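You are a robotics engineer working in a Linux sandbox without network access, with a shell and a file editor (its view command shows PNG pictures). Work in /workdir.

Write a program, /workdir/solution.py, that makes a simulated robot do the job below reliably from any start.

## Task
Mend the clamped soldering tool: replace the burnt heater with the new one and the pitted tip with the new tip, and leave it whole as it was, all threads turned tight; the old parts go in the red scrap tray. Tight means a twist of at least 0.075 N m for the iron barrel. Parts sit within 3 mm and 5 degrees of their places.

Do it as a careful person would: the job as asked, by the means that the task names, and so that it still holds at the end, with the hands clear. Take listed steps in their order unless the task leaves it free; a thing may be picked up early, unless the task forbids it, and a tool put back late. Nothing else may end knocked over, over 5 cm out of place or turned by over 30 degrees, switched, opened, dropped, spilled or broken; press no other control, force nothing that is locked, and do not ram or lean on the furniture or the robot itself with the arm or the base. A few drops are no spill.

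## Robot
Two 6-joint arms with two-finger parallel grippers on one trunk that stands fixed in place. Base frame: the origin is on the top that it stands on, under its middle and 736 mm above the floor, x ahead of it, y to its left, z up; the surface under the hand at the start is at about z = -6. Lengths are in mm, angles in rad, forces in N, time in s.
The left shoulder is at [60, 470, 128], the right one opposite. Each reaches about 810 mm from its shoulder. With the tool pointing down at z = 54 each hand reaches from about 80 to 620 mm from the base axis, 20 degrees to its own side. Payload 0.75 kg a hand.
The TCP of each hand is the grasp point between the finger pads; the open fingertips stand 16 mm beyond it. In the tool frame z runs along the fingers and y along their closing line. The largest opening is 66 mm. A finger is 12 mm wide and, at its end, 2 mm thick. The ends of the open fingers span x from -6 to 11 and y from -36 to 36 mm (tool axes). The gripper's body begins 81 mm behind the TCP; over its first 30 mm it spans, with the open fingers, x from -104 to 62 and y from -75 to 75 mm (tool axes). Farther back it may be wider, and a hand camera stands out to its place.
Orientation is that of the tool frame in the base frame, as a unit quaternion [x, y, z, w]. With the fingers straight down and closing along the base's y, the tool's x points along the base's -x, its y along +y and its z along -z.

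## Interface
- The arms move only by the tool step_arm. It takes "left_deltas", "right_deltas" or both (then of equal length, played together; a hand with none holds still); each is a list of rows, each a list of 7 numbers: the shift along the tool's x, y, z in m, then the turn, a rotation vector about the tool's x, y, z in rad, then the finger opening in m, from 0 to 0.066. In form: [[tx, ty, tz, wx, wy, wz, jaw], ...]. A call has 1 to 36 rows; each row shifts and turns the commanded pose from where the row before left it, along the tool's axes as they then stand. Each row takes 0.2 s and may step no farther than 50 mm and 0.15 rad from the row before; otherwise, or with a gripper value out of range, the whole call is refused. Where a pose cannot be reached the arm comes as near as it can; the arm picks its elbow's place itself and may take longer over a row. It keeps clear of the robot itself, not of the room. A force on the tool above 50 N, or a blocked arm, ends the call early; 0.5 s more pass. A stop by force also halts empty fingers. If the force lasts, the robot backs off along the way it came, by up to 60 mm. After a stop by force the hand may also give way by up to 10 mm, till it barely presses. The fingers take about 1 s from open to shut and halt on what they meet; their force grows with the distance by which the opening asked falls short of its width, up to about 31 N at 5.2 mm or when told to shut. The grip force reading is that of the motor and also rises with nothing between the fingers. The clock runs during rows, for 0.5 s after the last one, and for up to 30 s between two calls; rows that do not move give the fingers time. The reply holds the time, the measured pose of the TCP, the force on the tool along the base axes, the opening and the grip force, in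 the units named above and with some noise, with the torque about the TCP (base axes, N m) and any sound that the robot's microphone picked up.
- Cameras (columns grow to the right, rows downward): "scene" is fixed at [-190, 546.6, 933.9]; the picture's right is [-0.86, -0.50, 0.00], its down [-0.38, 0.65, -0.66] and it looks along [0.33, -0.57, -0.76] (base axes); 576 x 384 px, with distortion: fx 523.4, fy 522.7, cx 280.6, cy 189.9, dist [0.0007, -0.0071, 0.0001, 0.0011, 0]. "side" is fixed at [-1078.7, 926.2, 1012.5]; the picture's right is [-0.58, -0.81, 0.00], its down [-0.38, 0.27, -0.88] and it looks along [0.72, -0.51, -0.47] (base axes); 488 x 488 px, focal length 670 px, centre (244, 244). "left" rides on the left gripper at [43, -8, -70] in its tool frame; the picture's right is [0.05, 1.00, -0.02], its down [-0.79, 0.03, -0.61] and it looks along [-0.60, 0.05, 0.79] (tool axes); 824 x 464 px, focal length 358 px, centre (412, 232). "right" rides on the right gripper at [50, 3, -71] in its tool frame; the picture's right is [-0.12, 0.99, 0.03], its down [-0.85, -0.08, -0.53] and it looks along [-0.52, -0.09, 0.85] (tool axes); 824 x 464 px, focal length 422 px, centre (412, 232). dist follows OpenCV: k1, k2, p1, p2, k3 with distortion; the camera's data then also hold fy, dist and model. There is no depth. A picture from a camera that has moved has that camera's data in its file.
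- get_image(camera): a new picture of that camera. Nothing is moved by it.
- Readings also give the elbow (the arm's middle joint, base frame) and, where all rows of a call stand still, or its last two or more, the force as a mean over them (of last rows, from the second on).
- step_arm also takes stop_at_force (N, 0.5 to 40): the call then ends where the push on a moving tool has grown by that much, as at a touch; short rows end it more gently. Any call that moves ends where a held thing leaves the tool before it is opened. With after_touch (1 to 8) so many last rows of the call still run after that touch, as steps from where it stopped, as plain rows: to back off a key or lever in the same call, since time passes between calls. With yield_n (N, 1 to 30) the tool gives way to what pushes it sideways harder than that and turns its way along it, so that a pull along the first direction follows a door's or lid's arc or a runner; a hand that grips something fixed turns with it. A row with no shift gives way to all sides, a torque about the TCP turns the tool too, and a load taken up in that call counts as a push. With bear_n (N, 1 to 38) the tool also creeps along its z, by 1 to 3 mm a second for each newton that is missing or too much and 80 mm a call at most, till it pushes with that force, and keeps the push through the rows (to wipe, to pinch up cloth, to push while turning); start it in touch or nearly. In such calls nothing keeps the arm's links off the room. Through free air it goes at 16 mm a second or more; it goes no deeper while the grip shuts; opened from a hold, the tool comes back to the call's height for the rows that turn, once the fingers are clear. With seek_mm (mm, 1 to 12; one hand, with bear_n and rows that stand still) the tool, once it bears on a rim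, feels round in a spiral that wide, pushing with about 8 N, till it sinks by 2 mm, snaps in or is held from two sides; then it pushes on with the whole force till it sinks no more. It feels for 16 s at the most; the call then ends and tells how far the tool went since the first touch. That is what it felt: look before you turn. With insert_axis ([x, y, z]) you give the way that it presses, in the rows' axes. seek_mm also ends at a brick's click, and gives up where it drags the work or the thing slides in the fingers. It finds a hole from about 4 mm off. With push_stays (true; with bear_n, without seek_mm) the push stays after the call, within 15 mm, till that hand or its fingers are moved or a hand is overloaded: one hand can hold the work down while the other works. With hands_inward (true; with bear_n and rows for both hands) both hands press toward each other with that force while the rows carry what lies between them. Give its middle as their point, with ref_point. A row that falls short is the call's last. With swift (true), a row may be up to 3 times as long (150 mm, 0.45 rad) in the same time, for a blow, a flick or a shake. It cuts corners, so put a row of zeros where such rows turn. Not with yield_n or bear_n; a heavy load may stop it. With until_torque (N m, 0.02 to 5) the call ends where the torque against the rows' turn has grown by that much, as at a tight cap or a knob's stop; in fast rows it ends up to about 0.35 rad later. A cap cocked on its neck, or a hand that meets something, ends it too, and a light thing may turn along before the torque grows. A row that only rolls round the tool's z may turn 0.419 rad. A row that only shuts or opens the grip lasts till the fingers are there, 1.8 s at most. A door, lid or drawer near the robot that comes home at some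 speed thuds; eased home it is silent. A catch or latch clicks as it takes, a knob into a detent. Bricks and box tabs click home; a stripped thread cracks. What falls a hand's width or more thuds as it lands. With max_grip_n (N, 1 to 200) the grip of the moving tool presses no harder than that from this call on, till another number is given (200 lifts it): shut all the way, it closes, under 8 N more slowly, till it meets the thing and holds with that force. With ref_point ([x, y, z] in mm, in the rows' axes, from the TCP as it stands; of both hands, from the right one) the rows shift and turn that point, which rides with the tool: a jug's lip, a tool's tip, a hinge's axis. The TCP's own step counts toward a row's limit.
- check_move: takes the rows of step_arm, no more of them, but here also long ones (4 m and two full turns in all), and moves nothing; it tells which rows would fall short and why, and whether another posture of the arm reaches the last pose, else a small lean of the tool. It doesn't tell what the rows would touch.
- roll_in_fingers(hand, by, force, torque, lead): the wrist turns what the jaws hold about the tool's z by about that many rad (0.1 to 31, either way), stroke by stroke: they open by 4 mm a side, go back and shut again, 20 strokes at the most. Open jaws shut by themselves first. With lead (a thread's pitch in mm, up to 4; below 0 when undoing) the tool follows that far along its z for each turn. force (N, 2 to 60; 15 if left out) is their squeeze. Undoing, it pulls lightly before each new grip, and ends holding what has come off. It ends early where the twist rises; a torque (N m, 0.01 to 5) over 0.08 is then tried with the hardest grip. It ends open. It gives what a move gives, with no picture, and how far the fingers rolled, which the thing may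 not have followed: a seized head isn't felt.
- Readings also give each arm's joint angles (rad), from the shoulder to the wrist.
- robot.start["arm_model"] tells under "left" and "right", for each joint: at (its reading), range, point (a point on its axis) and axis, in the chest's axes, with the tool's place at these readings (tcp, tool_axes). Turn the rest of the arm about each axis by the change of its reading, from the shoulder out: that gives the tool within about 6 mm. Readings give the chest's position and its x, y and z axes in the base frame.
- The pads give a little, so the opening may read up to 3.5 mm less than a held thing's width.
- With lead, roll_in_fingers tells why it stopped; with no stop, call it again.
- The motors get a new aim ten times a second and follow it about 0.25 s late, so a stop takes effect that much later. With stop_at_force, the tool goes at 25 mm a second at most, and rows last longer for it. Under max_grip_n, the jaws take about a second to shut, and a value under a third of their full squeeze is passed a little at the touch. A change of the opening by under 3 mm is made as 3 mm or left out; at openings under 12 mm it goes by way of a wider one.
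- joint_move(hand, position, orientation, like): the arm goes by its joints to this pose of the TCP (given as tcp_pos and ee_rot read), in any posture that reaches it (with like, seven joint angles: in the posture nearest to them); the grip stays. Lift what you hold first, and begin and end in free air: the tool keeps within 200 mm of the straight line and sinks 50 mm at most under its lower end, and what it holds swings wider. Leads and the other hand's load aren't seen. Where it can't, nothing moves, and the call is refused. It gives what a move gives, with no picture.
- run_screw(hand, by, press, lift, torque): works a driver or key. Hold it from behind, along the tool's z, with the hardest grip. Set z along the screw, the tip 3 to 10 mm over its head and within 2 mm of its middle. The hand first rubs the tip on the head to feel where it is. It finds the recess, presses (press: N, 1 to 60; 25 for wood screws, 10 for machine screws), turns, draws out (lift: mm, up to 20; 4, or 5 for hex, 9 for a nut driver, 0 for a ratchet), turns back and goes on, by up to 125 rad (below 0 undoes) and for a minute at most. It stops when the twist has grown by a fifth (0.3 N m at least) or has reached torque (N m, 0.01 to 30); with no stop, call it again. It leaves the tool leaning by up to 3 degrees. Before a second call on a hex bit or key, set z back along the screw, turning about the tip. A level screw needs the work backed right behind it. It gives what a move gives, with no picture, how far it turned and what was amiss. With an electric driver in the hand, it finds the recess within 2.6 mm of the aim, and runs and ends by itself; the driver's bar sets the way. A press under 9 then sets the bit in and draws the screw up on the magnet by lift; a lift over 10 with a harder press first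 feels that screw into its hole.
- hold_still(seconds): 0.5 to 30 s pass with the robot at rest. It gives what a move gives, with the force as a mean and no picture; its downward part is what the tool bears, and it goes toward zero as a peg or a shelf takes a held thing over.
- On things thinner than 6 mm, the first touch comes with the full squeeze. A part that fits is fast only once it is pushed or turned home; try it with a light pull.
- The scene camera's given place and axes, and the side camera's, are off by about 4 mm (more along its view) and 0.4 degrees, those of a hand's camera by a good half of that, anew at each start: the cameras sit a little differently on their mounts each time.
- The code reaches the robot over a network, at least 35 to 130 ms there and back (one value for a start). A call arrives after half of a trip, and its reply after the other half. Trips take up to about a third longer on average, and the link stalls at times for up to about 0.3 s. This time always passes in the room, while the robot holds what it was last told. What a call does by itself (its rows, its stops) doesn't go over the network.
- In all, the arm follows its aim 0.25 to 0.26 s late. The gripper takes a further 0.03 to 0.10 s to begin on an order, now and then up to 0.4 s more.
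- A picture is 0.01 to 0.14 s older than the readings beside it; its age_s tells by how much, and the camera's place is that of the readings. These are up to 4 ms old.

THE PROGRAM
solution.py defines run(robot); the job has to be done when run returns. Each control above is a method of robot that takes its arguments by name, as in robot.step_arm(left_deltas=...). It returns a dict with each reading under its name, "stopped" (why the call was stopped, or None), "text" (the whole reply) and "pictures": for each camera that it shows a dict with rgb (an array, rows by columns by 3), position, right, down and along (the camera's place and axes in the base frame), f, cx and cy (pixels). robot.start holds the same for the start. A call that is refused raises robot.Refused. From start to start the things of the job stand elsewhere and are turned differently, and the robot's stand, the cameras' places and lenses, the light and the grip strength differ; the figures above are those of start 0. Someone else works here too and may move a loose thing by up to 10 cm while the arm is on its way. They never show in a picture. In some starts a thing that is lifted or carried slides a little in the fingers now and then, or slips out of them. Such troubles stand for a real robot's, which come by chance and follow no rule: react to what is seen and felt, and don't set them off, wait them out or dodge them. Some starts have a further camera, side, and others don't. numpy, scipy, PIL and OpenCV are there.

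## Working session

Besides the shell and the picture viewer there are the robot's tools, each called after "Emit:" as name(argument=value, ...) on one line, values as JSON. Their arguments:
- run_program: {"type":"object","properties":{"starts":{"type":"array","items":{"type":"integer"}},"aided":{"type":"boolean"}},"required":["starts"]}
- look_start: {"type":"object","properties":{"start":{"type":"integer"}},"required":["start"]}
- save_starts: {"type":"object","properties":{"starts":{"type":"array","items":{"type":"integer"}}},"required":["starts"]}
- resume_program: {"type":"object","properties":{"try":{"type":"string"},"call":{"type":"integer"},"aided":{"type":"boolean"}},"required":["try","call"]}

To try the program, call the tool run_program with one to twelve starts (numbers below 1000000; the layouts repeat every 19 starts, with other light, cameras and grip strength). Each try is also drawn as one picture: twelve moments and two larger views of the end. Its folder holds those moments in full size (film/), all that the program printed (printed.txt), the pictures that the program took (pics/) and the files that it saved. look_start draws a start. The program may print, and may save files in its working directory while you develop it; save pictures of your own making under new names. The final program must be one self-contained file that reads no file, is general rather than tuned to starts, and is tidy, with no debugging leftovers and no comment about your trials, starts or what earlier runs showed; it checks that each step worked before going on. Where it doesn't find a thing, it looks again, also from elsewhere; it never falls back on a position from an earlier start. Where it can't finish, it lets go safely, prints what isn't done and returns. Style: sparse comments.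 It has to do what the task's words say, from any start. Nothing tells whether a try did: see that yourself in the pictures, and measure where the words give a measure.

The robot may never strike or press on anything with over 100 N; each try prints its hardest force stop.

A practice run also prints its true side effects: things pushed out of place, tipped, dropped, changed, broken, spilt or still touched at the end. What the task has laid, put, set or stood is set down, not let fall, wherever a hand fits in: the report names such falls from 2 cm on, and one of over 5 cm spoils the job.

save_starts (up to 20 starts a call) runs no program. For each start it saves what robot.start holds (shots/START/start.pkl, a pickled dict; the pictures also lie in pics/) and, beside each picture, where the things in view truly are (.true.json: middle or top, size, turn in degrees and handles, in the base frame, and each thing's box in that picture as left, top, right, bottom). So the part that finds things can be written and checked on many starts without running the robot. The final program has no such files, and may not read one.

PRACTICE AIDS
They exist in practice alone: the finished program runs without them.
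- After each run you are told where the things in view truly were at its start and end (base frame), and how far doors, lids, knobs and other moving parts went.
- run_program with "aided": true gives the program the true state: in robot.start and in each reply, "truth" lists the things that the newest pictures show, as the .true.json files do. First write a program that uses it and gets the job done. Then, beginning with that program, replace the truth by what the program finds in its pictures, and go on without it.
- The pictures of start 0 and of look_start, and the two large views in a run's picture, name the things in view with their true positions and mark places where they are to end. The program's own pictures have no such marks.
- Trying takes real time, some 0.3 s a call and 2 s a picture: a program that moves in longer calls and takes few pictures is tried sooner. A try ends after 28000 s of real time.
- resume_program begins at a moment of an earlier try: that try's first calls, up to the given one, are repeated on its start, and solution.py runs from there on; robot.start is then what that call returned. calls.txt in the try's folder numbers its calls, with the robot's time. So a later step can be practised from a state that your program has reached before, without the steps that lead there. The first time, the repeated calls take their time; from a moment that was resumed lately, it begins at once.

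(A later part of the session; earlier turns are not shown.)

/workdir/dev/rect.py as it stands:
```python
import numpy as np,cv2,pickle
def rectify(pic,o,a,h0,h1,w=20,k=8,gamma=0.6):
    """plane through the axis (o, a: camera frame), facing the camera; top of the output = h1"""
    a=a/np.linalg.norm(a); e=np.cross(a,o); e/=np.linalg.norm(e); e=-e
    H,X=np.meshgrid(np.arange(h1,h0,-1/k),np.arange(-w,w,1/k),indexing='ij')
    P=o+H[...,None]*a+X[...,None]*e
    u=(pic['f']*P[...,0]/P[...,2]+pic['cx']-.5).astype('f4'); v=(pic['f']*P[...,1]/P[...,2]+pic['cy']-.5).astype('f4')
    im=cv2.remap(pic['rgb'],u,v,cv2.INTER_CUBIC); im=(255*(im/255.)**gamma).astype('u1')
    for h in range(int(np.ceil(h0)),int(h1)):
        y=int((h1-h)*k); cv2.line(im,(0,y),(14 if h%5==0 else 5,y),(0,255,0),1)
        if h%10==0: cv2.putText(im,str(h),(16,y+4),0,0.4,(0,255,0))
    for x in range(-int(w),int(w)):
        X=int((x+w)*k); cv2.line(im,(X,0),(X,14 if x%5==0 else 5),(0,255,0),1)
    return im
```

View /workdir/dev/m0.png

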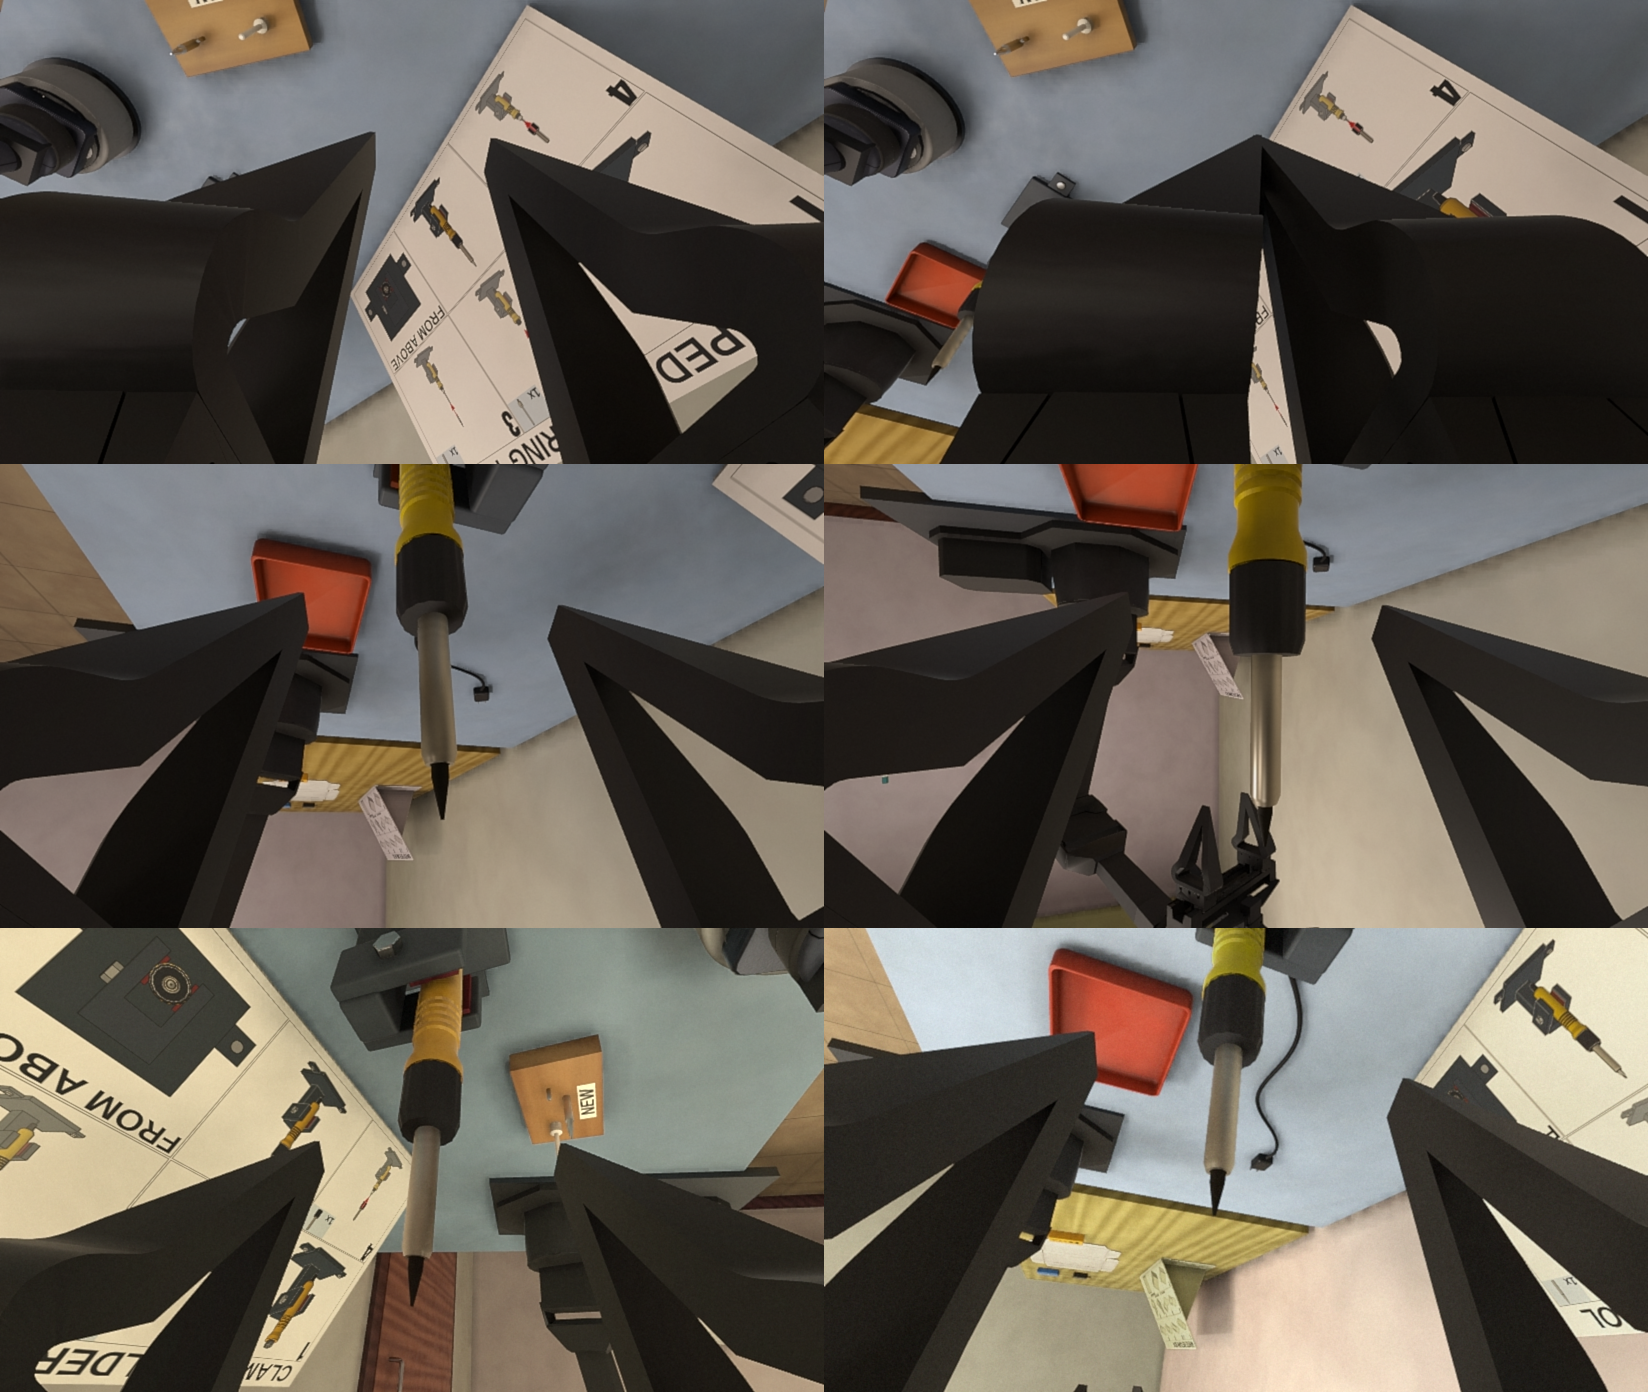

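```bash
cd /workdir/dev; cat > t1.py <<'E'
from rect import *
from PIL import Image
L=pickle.load(open('../runs/004_start0/log.pkl','rb'))
ims=[]
for i in (7,8,20,21,22):
    tag,cam,o=L[i]; p=o['pictures'][cam]
    Rc=np.array([p['right'],p['down'],p['along']])
    ims.append(rectify(p,Rc@(np.array([164,-38,144])-p['position']),Rc[:,2],-55,105,w=26,k=6))
Image.fromarray(np.hstack(ims)).save('m0.png')
E
python3 t1.py || rm m0.png
```

```text
(no output)
```

View /workdir/dev/m0.png

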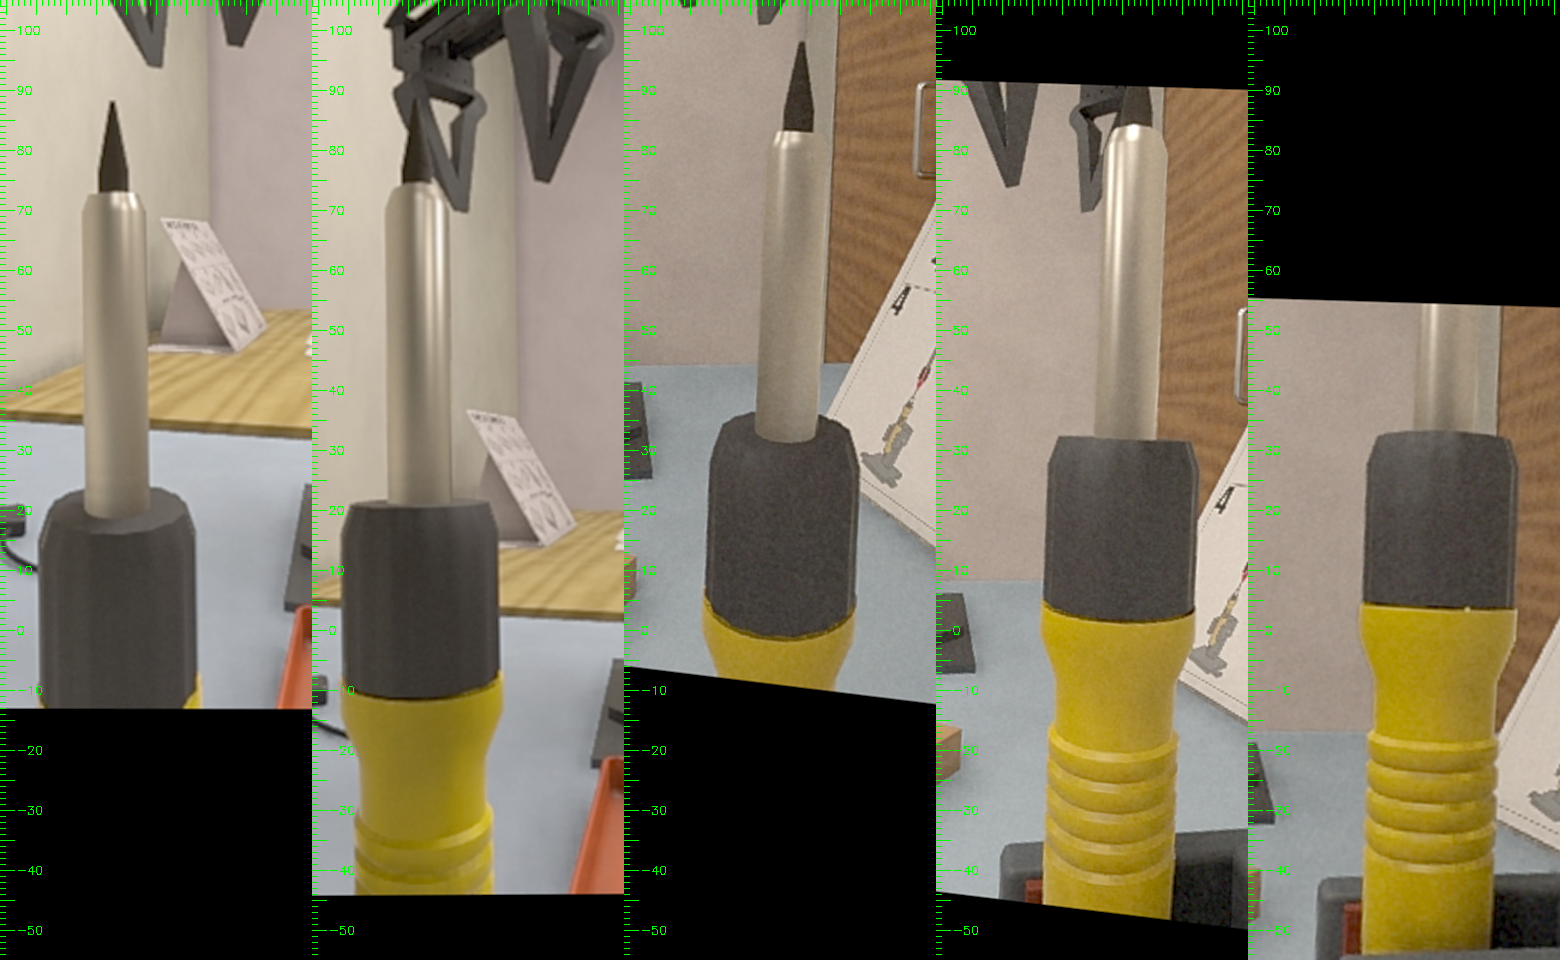

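```bash
cd /workdir/dev; cat > t2.py <<'E'
import numpy as np,pickle,cv2
from scipy.spatial.transform import Rotation as Rot
np.set_printoptions(precision=2,suppress=True,linewidth=200)
def mount(o,p,n):
    R=Rot.from_quat(o[n+'_ee_rot']).as_matrix(); return R.T@(p['position']-o[n+'_tcp_pos']), np.array([p['right'],p['down'],p['along']])@R
for s in range(0,19,2):
    d=pickle.load(open(f'../shots/{s}/start.pkl','rb'))
    for n in ('left','right'):
        C,M=mount(d,d['pictures'][n],n); print(C,M[2],M[0],d['pictures'][n]['f'],d[n+'_opening'],'dist' in d['pictures'][n],d['pictures'][n]['rgb'].shape)
d=pickle.load(open(f'../shots/0/start.pkl','rb'))
for n,pts in (('left',[(304,129,-1),(308,163,-1),(207,463,-1),(558,141,1),(548,174,1),(660,463,1)]),('right',[(293,195,-1),(302,230,-1),(232,463,-1),(576,166,1),(572,206,1),(692,463,1)])):
    p=d['pictures'][n]; C,M=mount(d,p,n)
    for u,v,s in pts:
        r=M.T@[(u-411.5)/p['f'],(v-231.5)/p['f'],1]; print(n,C+r*(33*s-C[1])/r[1])
E
python3 t2.py
```

```text
[ 44.39  -7.87 -70.96] [-0.6   0.05  0.79] [ 0.05  1.   -0.02] 358.0 65.9 False (464, 824, 3)
[ 48.02   2.62 -71.64] [-0.52 -0.09  0.85] [-0.12  0.99  0.03] 421.7 65.9 False (464, 824, 3)
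[ 45.21  -4.17 -69.76] [-0.54  0.07  0.84] [ 0.1   1.   -0.02] 361.8 65.9 False (464, 824, 3)
[ 44.1    3.87 -73.26] [-0.56 -0.09  0.82] [-0.15  0.99  0.01] 380.2 65.9 False (464, 824, 3)
[ 49.35  -2.35 -74.93] [-0.55  0.02  0.84] [ 0.    1.   -0.02] 393.5 65.9 False (464, 824, 3)
[ 49.03  -0.15 -70.91] [-0.62 -0.07  0.78] [-0.05  1.    0.05] 390.0 65.9 False (464, 824, 3)
[ 55.45  -0.25 -75.37] [-0.62 -0.01  0.78] [0.04 1.   0.05] 432.9 66.0 False (464, 824, 3)
[ 47.95   7.9  -75.28] [-0.54  0.03  0.84] [0.05 1.   0.  ] 428.4 66.0 False (464, 824, 3)
[ 45.06  -6.71 -71.8 ] [-0.6   0.06  0.8 ] [0.14 0.99 0.03] 426.7 66.0 False (464, 824, 3)
[ 51.81   8.46 -73.18] [-0.58  0.03  0.82] [ 0.03  1.   -0.02] 384.9 66.0 False (464, 824, 3)
[ 47.69  -0.31 -73.51] [-0.53  0.05  0.85] [ 0.05  1.   -0.02] 375.0 66.0 False (464, 824, 3)
[ 53.92   9.   -74.39] [-0.52  0.03  0.85] [-0.01  1.   -0.04] 404.1 66.0 False (464, 824, 3)
[ 49.98   2.05 -73.1 ] [-0.5   0.07  0.86] [ 0.1   0.99 -0.02] 408.6 66.0 False (464, 824, 3)
[ 45.85  -0.56 -74.32] [-0.64 -0.1   0.77] [-0.17  0.98 -0.02] 406.8 66.0 False (464, 824, 3)
[ 55.69  -1.06 -73.76] [-0.53 -0.01  0.85] [0.09 0.99 0.07] 414.8 65.9 False (464, 824, 3)
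[ 52.38   0.51 -72.89] [-0.54  0.03  0.84] [-0.11  0.99 -0.11] 360.1 65.9 False (464, 824, 3)
[ 52.78   1.4  -72.08] [-0.6 -0.   0.8] [0.04 1.   0.04] 350.4 66.0 False (464, 824, 3)
[ 46.68  -1.08 -72.12] [-0.52 -0.02  0.85] [-0.07  1.   -0.01] 354.0 66.0 False (464, 824, 3)
[ 54.23  -1.76 -72.87] [-0.54  0.07  0.84] [ 0.03  1.   -0.06] 410.7 66.0 False (464, 824, 3)
[ 47.81   5.2  -74.42] [-0.51  0.01  0.86] [-0.12  0.99 -0.08] 434.7 66.0 False (464, 824, 3)
left [  6.13 -33.    23.95]
left [ -3.75 -33.    23.39]
left [-13.13 -33.   -50.16]
left [ 9.76 33.   14.12]
left [ 0.54 33.   13.86]
left [-13.68  33.   -50.17]
right [  6.91 -33.    17.07]
right [ -2.32 -33.    16.21]
right [-11.73 -33.   -36.32]
right [ 6.23 33.   19.23]
right [-4.34 33.   19.53]
right [-13.27  33.   -38.15]
```

```bash
cd /workdir/dev; cat > t2.py <<'E'
import numpy as np,pickle,cv2
from scipy.spatial.transform import Rotation as Rot
np.set_printoptions(precision=3,suppress=True,linewidth=200)
def mount(o,p,n):
    R=Rot.from_quat(o[n+'_ee_rot']).as_matrix(); return R.T@(p['position']-o[n+'_tcp_pos']), np.array([p['right'],p['down'],p['along']])@R
L=pickle.load(open('../runs/004_start0/log.pkl','rb'))
for tag,cam,o in L[:13]:
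    C,M=mount(tag[2],o['pictures'][cam],cam); print(cam,C,M[2],tag[2][cam+'_opening'],o['pictures'][cam]['age_s'])
E
python3 t2.py
```

```text
left [ 44.224  -8.091 -70.685] [-0.605  0.051  0.795] 65.9 0.043
left [ 44.286  -8.168 -70.785] [-0.605  0.051  0.794] 30.1 0.043
left [ 44.286  -8.168 -70.785] [-0.605  0.051  0.794] 9.9 0.02
left [ 44.287  -8.167 -70.885] [-0.605  0.051  0.794] 0.0 0.042
left [ 43.759  -8.19  -70.342] [-0.605  0.049  0.795] 65.9 0.043
left [ 44.245  -8.252 -70.175] [-0.605  0.049  0.795] 65.9 0.02
left [ 44.09   -8.151 -70.431] [-0.605  0.048  0.795] 65.9 0.016
left [ 44.713  -7.862 -70.72 ] [-0.607  0.048  0.794] 65.9 0.016
left [ 44.931  -7.979 -70.859] [-0.605  0.048  0.795] 65.9 0.036
left [ 44.855  -8.192 -71.566] [-0.603  0.048  0.796] 65.9 0.035
left [ 43.862  -8.352 -71.899] [-0.603  0.05   0.796] 65.9 0.046
left [ 44.497  -7.44  -70.571] [-0.605  0.046  0.795] 65.9 0.023
left [ 44.219  -8.363 -70.69 ] [-0.604  0.051  0.796] 65.9 0.035
```

```bash
cd /workdir/dev; mkdir -p src; cat > src/a_head.py <<'E'
"""Mend a clamped soldering iron: new heater, new tip, barrel tight, old parts in the scrap tray."""
import cv2
import numpy as np
from scipy.spatial.transform import Rotation

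UP = np.array([0.0, 0.0, 1.0])


class Trouble(Exception):
    """A step that could not be done."""


def unit(v):
    v = np.asarray(v, float)
    return v / np.maximum(np.linalg.norm(v, axis=-1, keepdims=True), 1e-12)


def norm(v):
    return float(np.linalg.norm(v))


def level(v):
    return np.array([v[0], v[1], 0.0])


def heading(angle):
    return np.array([np.cos(angle), np.sin(angle), 0.0])


def bearing(v):
    return float(np.arctan2(v[1], v[0]))


def turn(vector):
    return cv2.Rodrigues(np.asarray(vector, float))[0]


def turn_vector(matrix):
    return Rotation.from_matrix(matrix).as_rotvec()


def swing(a, b):
    """The least rotation that takes direction a to direction b."""
    c = np.cross(a, b)
    return turn(unit(c) * np.arctan2(norm(c), a @ b))


def lean(azimuth, tilt, roll=0.0):
    """Tool axes for fingers that point down, leaning by tilt toward azimuth."""
    z = np.sin(tilt) * heading(azimuth) - np.cos(tilt) * UP
    x = -np.cos(tilt) * heading(azimuth) - np.sin(tilt) * UP
    return np.column_stack([x, np.cross(z, x), z]) @ turn(roll * UP)


E
cat > src/b_view.py <<'E'
class View:
    """A picture with its camera; hidden marks the pixels that the own fingers cover."""

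    def __init__(self, picture, place=None, axes=None):
        self.rgb = np.ascontiguousarray(picture["rgb"])
        self.smooth = cv2.GaussianBlur(self.rgb.astype(np.float32), (0, 0), 0.6)
        self.focal = np.array([picture["f"], picture.get("fy", picture["f"])], float)
        self.centre = np.array([picture["cx"], picture["cy"]], float) - 0.5
        self.dist = np.array(picture["dist"], float) if "dist" in picture else None
        self.place = np.array(picture["position"], float) if place is None else place
        self.axes = unit([picture[k] for k in ("right", "down", "along")]) if axes is None else axes
        self.hidden = np.zeros(self.rgb.shape[:2], np.uint8)
        self._edges = None

    def project(self, points):
        local = (points - self.place) @ self.axes.T
        xy = local[..., :2] / np.maximum(local[..., 2:], 1.0)
        if self.dist is not None:
            k1, k2, p1, p2, k3 = self.dist
            x, y = xy[..., 0], xy[..., 1]
            r2 = np.minimum(x * x + y * y, 1.5)
            gain = 1 + r2 * (k1 + r2 * (k2 + r2 * k3))
            xy = np.stack([x * gain + 2 * p1 * x * y + p2 * (r2 + 2 * x * x),
                           y * gain + 2 * p2 * x * y + p1 * (r2 + 2 * y * y)], -1)
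        return xy * self.focal + self.centre

    def ray(self, uv):
        xy = (np.asarray(uv, float) - self.centre) / self.focal
        if self.dist is not None:
            xy = cv2.undistortPoints(xy.reshape(-1, 1, 2), np.eye(3), self.dist).reshape(xy.shape)
        return unit(xy @ self.axes[:2] + self.axes[2])

    def on_level(self, uv, height):
        ray = self.ray(uv)
        return self.place + ray * (height - self.place[2]) / np.minimum(ray[..., 2:], -1e-3)

    def lookup(self, image, uv, outside=0):
        u, v = np.moveaxis(np.round(np.clip(uv, -9, 9999)).astype(int), -1, 0)
        rows, columns = image.shape[:2]
        values = image[np.clip(v, 0, rows - 1), np.clip(u, 0, columns - 1)]
        inside = (u >= 2) & (v >= 2) & (u < columns - 2) & (v < rows - 2)
        return np.where(inside[..., None] if image.ndim == 3 else inside, values, outside)

    def shows(self, uv):
        return self.lookup(self.hidden, uv, 1) == 0

    def trace(self, points, tangents):
        """Pixels of outline points, and the outline's normals there."""
        uv = self.project(points)
        along = unit(self.project(points + 0.05 * tangents) - uv)
        return uv, along[:, ::-1] * (1, -1)

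    def nearest_edges(self, uv, normals, reach):
        """Offset along each normal to the likeliest edge, and that edge's clearness (0 to 1)."""
        steps = np.arange(-np.ceil(4 * reach) - 4, np.ceil(4 * reach) + 5) / 2
        along = normals[:, ::-1] * (1, -1)
        grid = (uv[None, :, None] + normals[None, :, None] * steps[:, None]
                + along[None, :, None] * np.array([-1.5, 0, 1.5])[:, None, None, None])
        grid = grid.reshape(-1, len(steps), 2).astype(np.float32)
        strips = cv2.remap(self.smooth, grid, None, cv2.INTER_CUBIC, borderMode=cv2.BORDER_REPLICATE)
        strips = strips.reshape(3, len(uv), len(steps), 3)
        mean = strips.mean(0)
        across = np.linalg.norm(mean[:, 2:] - mean[:, :-2], axis=2)
        askew = np.linalg.norm(strips[2] - strips[0], axis=2)[:, 2:-2] / 3
        before, at, after = across[:, :-2], across[:, 1:-1], across[:, 2:]
        shift = steps[2:-2] + 0.25 * np.clip((after - before) / np.maximum(2 * at - before - after, 1e-6), -1, 1)
        strength = np.maximum(at - 2 * askew, 0) ** 2 * ((at >= before) & (at > after))
        clear = strength / (strength + (2.0 + 0.03 * mean[:, 2:-2].mean(2)) ** 2)
        best = np.argmax(clear * strength ** 0.1 * np.exp(-0.5 * (shift / reach) ** 2), 1)
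        rows = np.arange(len(uv))
        return shift[rows, best], clear[rows, best]

    def edge_maps(self):
        """Half-size maps of how clear an edge is, for eight directions of its normal."""
        if self._edges is None:
            image = cv2.GaussianBlur(self.smooth, (0, 0), 0.7)
            gx, gy = cv2.Sobel(image, -1, 1, 0, scale=0.125), cv2.Sobel(image, -1, 0, 1, scale=0.125)
            xx, xy, yy = (gx * gx).sum(2), (gx * gy).sum(2), (gy * gy).sum(2)
            floor = (1.5 + 0.025 * image.mean(2)) ** 2
            self._edges = []
            for angle in np.arange(8) * np.pi / 8:
                c, s = float(np.cos(angle)), float(np.sin(angle))
                across = np.maximum(c * c * xx + 2 * c * s * xy + s * s * yy, 0)
                strength = np.maximum(np.sqrt(across) - 1.5 * np.sqrt(np.maximum(xx + yy - across, 0)), 0) ** 2
                clear = strength / (strength + floor)
                clear[self.hidden > 0] = 0.2
                self._edges.append(cv2.blur(clear, (3, 3))[::2, ::2])
        return self._edges

    def slide(self, uv, normals, span):
        """How well an outline meets edges at each shift up to span pixels, in steps of two."""
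        half = int(span / 2) + 1
        maps = self.edge_maps()
        rows, columns = maps[0].shape
        bins = np.round(np.arctan2(normals[:, 1], normals[:, 0]) * 8 / np.pi).astype(int) % 8
        total = np.zeros((2 * half + 1, 2 * half + 1), np.float32)
        for (u, v), k in zip(np.round(np.clip(uv, -9999, 9999) / 2).astype(int) - half, bins):
            u0, u1 = max(u, 0), min(u + 2 * half + 1, columns)
            v0, v1 = max(v, 0), min(v + 2 * half + 1, rows)
            if u0 < u1 and v0 < v1:
                total[v0 - v:v1 - v, u0 - u:u1 - u] += maps[k][v0:v1, u0:u1] - 0.2
        return total / max(len(uv), 1) + 0.2, 2 * np.arange(-half, half + 1)


def fit_edges(views, outline, x, spread, reaches=(3.0, 2.0, 1.4, 1.0, 0.8)):
    """Fit the parameters x (expected: zero, within spread) of an outline to the edges in the views.

    outline(view, x) gives pixels, normals and visibility. Returns x, its covariance and the
    share of the visible outline that lies on edges.
    """
    x, spread = np.array(x, float), np.asarray(spread, float)
    for reach in reaches:
        info, pull = np.diag(spread ** -2), -x / spread ** 2
        hits = count = 0
        for view in views:
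            uv, normals, seen = outline(view, x)
            seen = seen & view.shows(uv)
            if not seen.any():
                continue
            uv, normals = uv[seen], normals[seen]
            slopes = np.column_stack([((outline(view, x + step)[0][seen] - uv) * normals).sum(1) / step.max()
                                      for step in np.diag(spread * 1e-3)])
            offsets, clear = view.nearest_edges(uv, normals, reach)
            weights = clear / (1 + (offsets / (0.7 * reach)) ** 2) ** 2 / max(reach, 0.8) ** 2
            info += slopes.T @ (slopes * weights[:, None])
            pull += slopes.T @ (weights * offsets)
            hits += (clear * np.exp(-0.5 * offsets ** 2)).sum()
            count += len(uv)
        x = x + np.linalg.solve(info, pull)
    return x, np.linalg.inv(info), hits / (count + 5)


E
cat > t3.py <<'E'
exec(open('src/a_head.py').read()+open('src/b_view.py').read())
import pickle
from scipy.optimize import least_squares
np.set_printoptions(precision=2,suppress=True,linewidth=200)
def mount(o,p,n):
    R=Rotation.from_quat(o[n+'_ee_rot']).as_matrix(); return R.T@(p['position']-o[n+'_tcp_pos']), np.array([p['right'],p['down'],p['along']])@R
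G={}
for s in range(19):
    d=pickle.load(open(f'../shots/{s}/start.pkl','rb'))
    for n in ('left','right'):
        C,M=mount(d,d['pictures'][n],n); v=View(d['pictures'][n],C,M); v.open=d[n+'_opening']; G[s,n]=[v]
        if s in (0,8,5,2):
            for tag,cam,o in pickle.load(open(f'../runs/004_start{s}/log.pkl','rb')):
                if cam==n and tag[0]=='finger' and tag[1] in (30,66):
                    v=View(o['pictures'][n],C,M); v.open=tag[2][n+'_opening']; G[s,n].append(v)
# m: y0, ztip, xA, xB, xfar(z=-40), outer start (dx,dy), outer end (x,y at z=-20)
m0=np.array([0,17.5,7.3,-2.5,-12.5,0,1.8,14,22.])
def fingers(m,op):
    P=[];T=[]
    for s in (-1,1):
        y=op/2+m[0]
        for a,b,n in (((m[2],y,m[1]),(m[3],y,m[1]),10),((m[3],y,m[1]),(m[4],y,-40),30),((m[2]+m[5],y+m[6],m[1]),(m[7],y+m[8],-20),24)):
            a=np.array(a)*(1,s,1);b=np.array(b)*(1,s,1)
            t=np.linspace(.12,.88,n)[:,None]; P.append(a+t*(b-a)); T.append(np.tile(unit(b-a),(n,1)))
    return np.vstack(P),np.vstack(T)
def mk(m):
    def outline(v,x):
        P,T=fingers(m,v.open); R=turn(x[3:]); uv,n=v.trace((P-x[:3]-v.place)@R+v.place,T@R); return uv,n,np.ones(len(P),bool)
    return outline
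sd=np.array([2.5]*3+[0.004]*3)
v=G[0,'left'][0]; print(mk(m0)(v,np.array([0,-1.5,0,0,0,0]))[0][[40,63,104,127]])
X={}
for it in range(5):
    obs=[]
    for k,vs in G.items():
        best=None
        v=vs[0]
        for dz in (-5,-2.5,0,2.5,5):
            x=np.r_[v.axes[2]*dz,0,0,0]; uv,n,_=mk(m0)(v,x); S,sh=v.slide(uv,n,40); i,j=np.unravel_index(S.argmax(),S.shape)
            x[:3]-=(v.axes[0]*sh[j]+v.axes[1]*sh[i])*85/v.focal[0]
            r=fit_edges(vs,mk(m0),x,sd,(8,5,3,2,1.4,1,1))
            if best is None or r[2]>best[2]: best=r
        X[k]=best
        for v in vs:
            uv,n,_=mk(m0)(v,best[0]); off,cl=v.nearest_edges(uv,n,[6,4,2,1.5,1.5][it]); obs.append((k,v,uv+n*off[:,None],n,cl*v.shows(uv)))
    keys=list(G)
    def res(z):
        m=z[:9]; xs=z[9:].reshape(-1,6)*sd
        r=[((mk(m)(v,xs[keys.index(k)])[0]-e)*n).sum(1)*w for k,v,e,n,w in obs]
        r=np.concatenate(r); r=r/(1+(r/1.0)**2)**.25*2
        return np.r_[r,z[9:],m[5]*100]
    z=least_squares(res,np.r_[m0,np.concatenate([X[k][0]/sd for k in keys])],max_nfev=4).x; m0=z[:9]
    print(m0,np.sort([X[k][2] for k in keys]))
print((z[9:].reshape(-1,6)*sd).std(0)*[1,1,1,57,57,57],(z[9:].reshape(-1,6)*sd).mean(0))
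E
time python3 t3.py
```

```text
[[282.14 137.68]
 [140.82 172.12]
 [579.42 149.9 ]
 [730.91 193.18]]
[  1.35  21.12   7.08  -3.82 -13.76   0.    -0.06  17.09  12.39] [0.58 0.6  0.62 0.62 0.63 0.64 0.66 0.67 0.69 0.69 0.71 0.71 0.72 0.72 0.72 0.73 0.73 0.73 0.73 0.74 0.75 0.75 0.76 0.76 0.77 0.78 0.78 0.78 0.78 0.78 0.79 0.83 0.83 0.84 0.87 0.89 0.89 0.91]
[  1.78  21.66   6.72  -4.52 -14.5    0.    -0.58  16.53  13.25] [0.67 0.68 0.71 0.71 0.73 0.75 0.76 0.76 0.78 0.78 0.79 0.8  0.81 0.81 0.83 0.83 0.85 0.85 0.85 0.86 0.87 0.88 0.88 0.89 0.89 0.89 0.9  0.91 0.91 0.91 0.91 0.92 0.92 0.93 0.93 0.94 0.94 0.95]
[  1.77  21.1    6.71  -4.51 -14.41   0.    -0.54  16.37  13.18] [0.68 0.7  0.72 0.73 0.73 0.76 0.77 0.77 0.79 0.79 0.8  0.81 0.81 0.81 0.82 0.83 0.83 0.85 0.85 0.86 0.88 0.88 0.88 0.89 0.89 0.89 0.89 0.91 0.92 0.92 0.92 0.92 0.93 0.93 0.94 0.94 0.94 0.95]
[  1.76  20.99   6.72  -4.49 -14.37   0.    -0.52  16.35  13.2 ] [0.66 0.7  0.72 0.73 0.74 0.75 0.76 0.78 0.79 0.8  0.8  0.8  0.8  0.81 0.82 0.82 0.84 0.85 0.86 0.87 0.88 0.88 0.89 0.89 0.89 0.89 0.89 0.91 0.92 0.92 0.92 0.93 0.93 0.93 0.93 0.94 0.94 0.95]
[  1.74  20.95   6.74  -4.46 -14.34   0.    -0.5   16.35  13.21] [0.66 0.7  0.72 0.73 0.74 0.75 0.76 0.78 0.79 0.8  0.8  0.8  0.8  0.81 0.81 0.82 0.85 0.85 0.85 0.87 0.88 0.88 0.89 0.89 0.89 0.89 0.9  0.91 0.92 0.92 0.92 0.92 0.93 0.93 0.93 0.94 0.94 0.95]
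[1.79 1.32 2.33 0.62 0.29 0.28] [ 0.   -0.35  0.48 -0.   -0.   -0.  ]
real	0m55.989s
user	0m59.034s
sys	0m0.984s
```

```bash
cd /workdir/dev; python3 - <<'E'
import re
s=open('t3.py').read()
s=s.replace("m0=np.array([0,17.5,7.3,-2.5,-12.5,0,1.8,14,22.])","m0=np.array([1.,19,6.7,-4.4,-14.3,0,0,16.3,13.2,0,0,0,0])")
s=s.replace("(m[3],y,m[1]),10),((m[3],y,m[1]),(m[4],y,-40),30)","(m[3],y,m[1]+m[10]),10),((m[3]+s*m[11],y,m[1]),(m[4]+s*m[12],y+m[9],-40),30)")
s=s.replace("z[:9]","z[:13]").replace("z[9:]","z[13:]").replace("in (30,66)","in (30,66,10)").replace("return uv,n,np.ones(len(P),bool)","return uv,n,(np.arange(len(P))%64>=40)&(np.arange(len(P))%64<58)|(v.open>20)").replace("uv,n,_=mk(m0)(v,best[0]); off","uv,n,ok=mk(m0)(v,best[0]); off").replace("cl*v.shows(uv)","cl*ok*v.shows(uv)")
s+='''
from PIL import Image
ims=[]
for k,i in (((0,'left'),0),((8,'right'),2),((8,'right'),3)):
    v=G[k][i]; uv,n,_=mk(m0)(v,X[k][0]); im=cv2.resize((255*(v.rgb/255)**.5).astype('u1'),None,fx=3,fy=3,interpolation=cv2.INTER_CUBIC)
    for p in uv: cv2.circle(im,tuple(int(round(c*3+1)) for c in p),1,(0,255,0),-1)
    c=(uv[0]+uv[64])*1.5; ims.append(im[int(c[1])-70:int(c[1])+250,int(c[0])-600:int(c[0])+600])
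Image.fromarray(np.vstack(ims)).save('m0.png')
'''
open('t3.py','w').write(s)
E
python3 t3.py | cut -c1-230 || rm m0.png
```

```text
[[290.46 136.81]
 [179.69 162.74]
 [570.85 148.37]
 [699.82 182.06]]
[ -0.14  15.86   8.42  -1.51 -20.44   0.     1.86  15.73  17.26   4.95   0.12  -0.01  -0.03] [0.64 0.64 0.65 0.65 0.65 0.65 0.66 0.68 0.68 0.68 0.68 0.68 0.69 0.7  0.7  0.71 0.71 0.72 0.72 0.72 0.73 0.73 0.74 0.74 0.75 0.75 0.75 0
[ -0.14  15.44   8.3   -1.51 -21.65   0.     2.14  15.46  17.54   5.62   0.12  -0.01  -0.04] [0.81 0.81 0.83 0.83 0.84 0.87 0.87 0.88 0.89 0.9  0.9  0.91 0.91 0.91 0.91 0.91 0.91 0.92 0.92 0.92 0.92 0.93 0.93 0.93 0.94 0.94 0.94 0
[ -0.14  15.31   8.3   -1.51 -21.63   0.     2.15  15.42  17.52   5.62   0.12  -0.01  -0.04] [0.78 0.81 0.83 0.84 0.87 0.88 0.89 0.9  0.91 0.91 0.91 0.91 0.92 0.92 0.93 0.93 0.93 0.93 0.93 0.93 0.94 0.94 0.94 0.94 0.94 0.94 0.94 0
[ -0.14  15.3    8.3   -1.51 -21.63   0.     2.14  15.42  17.52   5.61   0.12  -0.    -0.04] [0.8  0.81 0.84 0.84 0.87 0.88 0.89 0.9  0.9  0.91 0.91 0.91 0.92 0.92 0.93 0.93 0.93 0.93 0.93 0.93 0.94 0.94 0.94 0.94 0.94 0.94 0.94 0
[ -0.14  15.31   8.3   -1.51 -21.62   0.     2.15  15.42  17.51   5.61   0.12  -0.01  -0.04] [0.8  0.81 0.84 0.84 0.87 0.87 0.89 0.9  0.9  0.91 0.91 0.91 0.92 0.92 0.92 0.93 0.93 0.93 0.93 0.93 0.94 0.94 0.94 0.94 0.94 0.94 0.94 0
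[1.89 1.15 2.23 0.22 0.13 0.18] [ 0.   -0.26  0.06  0.    0.   -0.  ]
```

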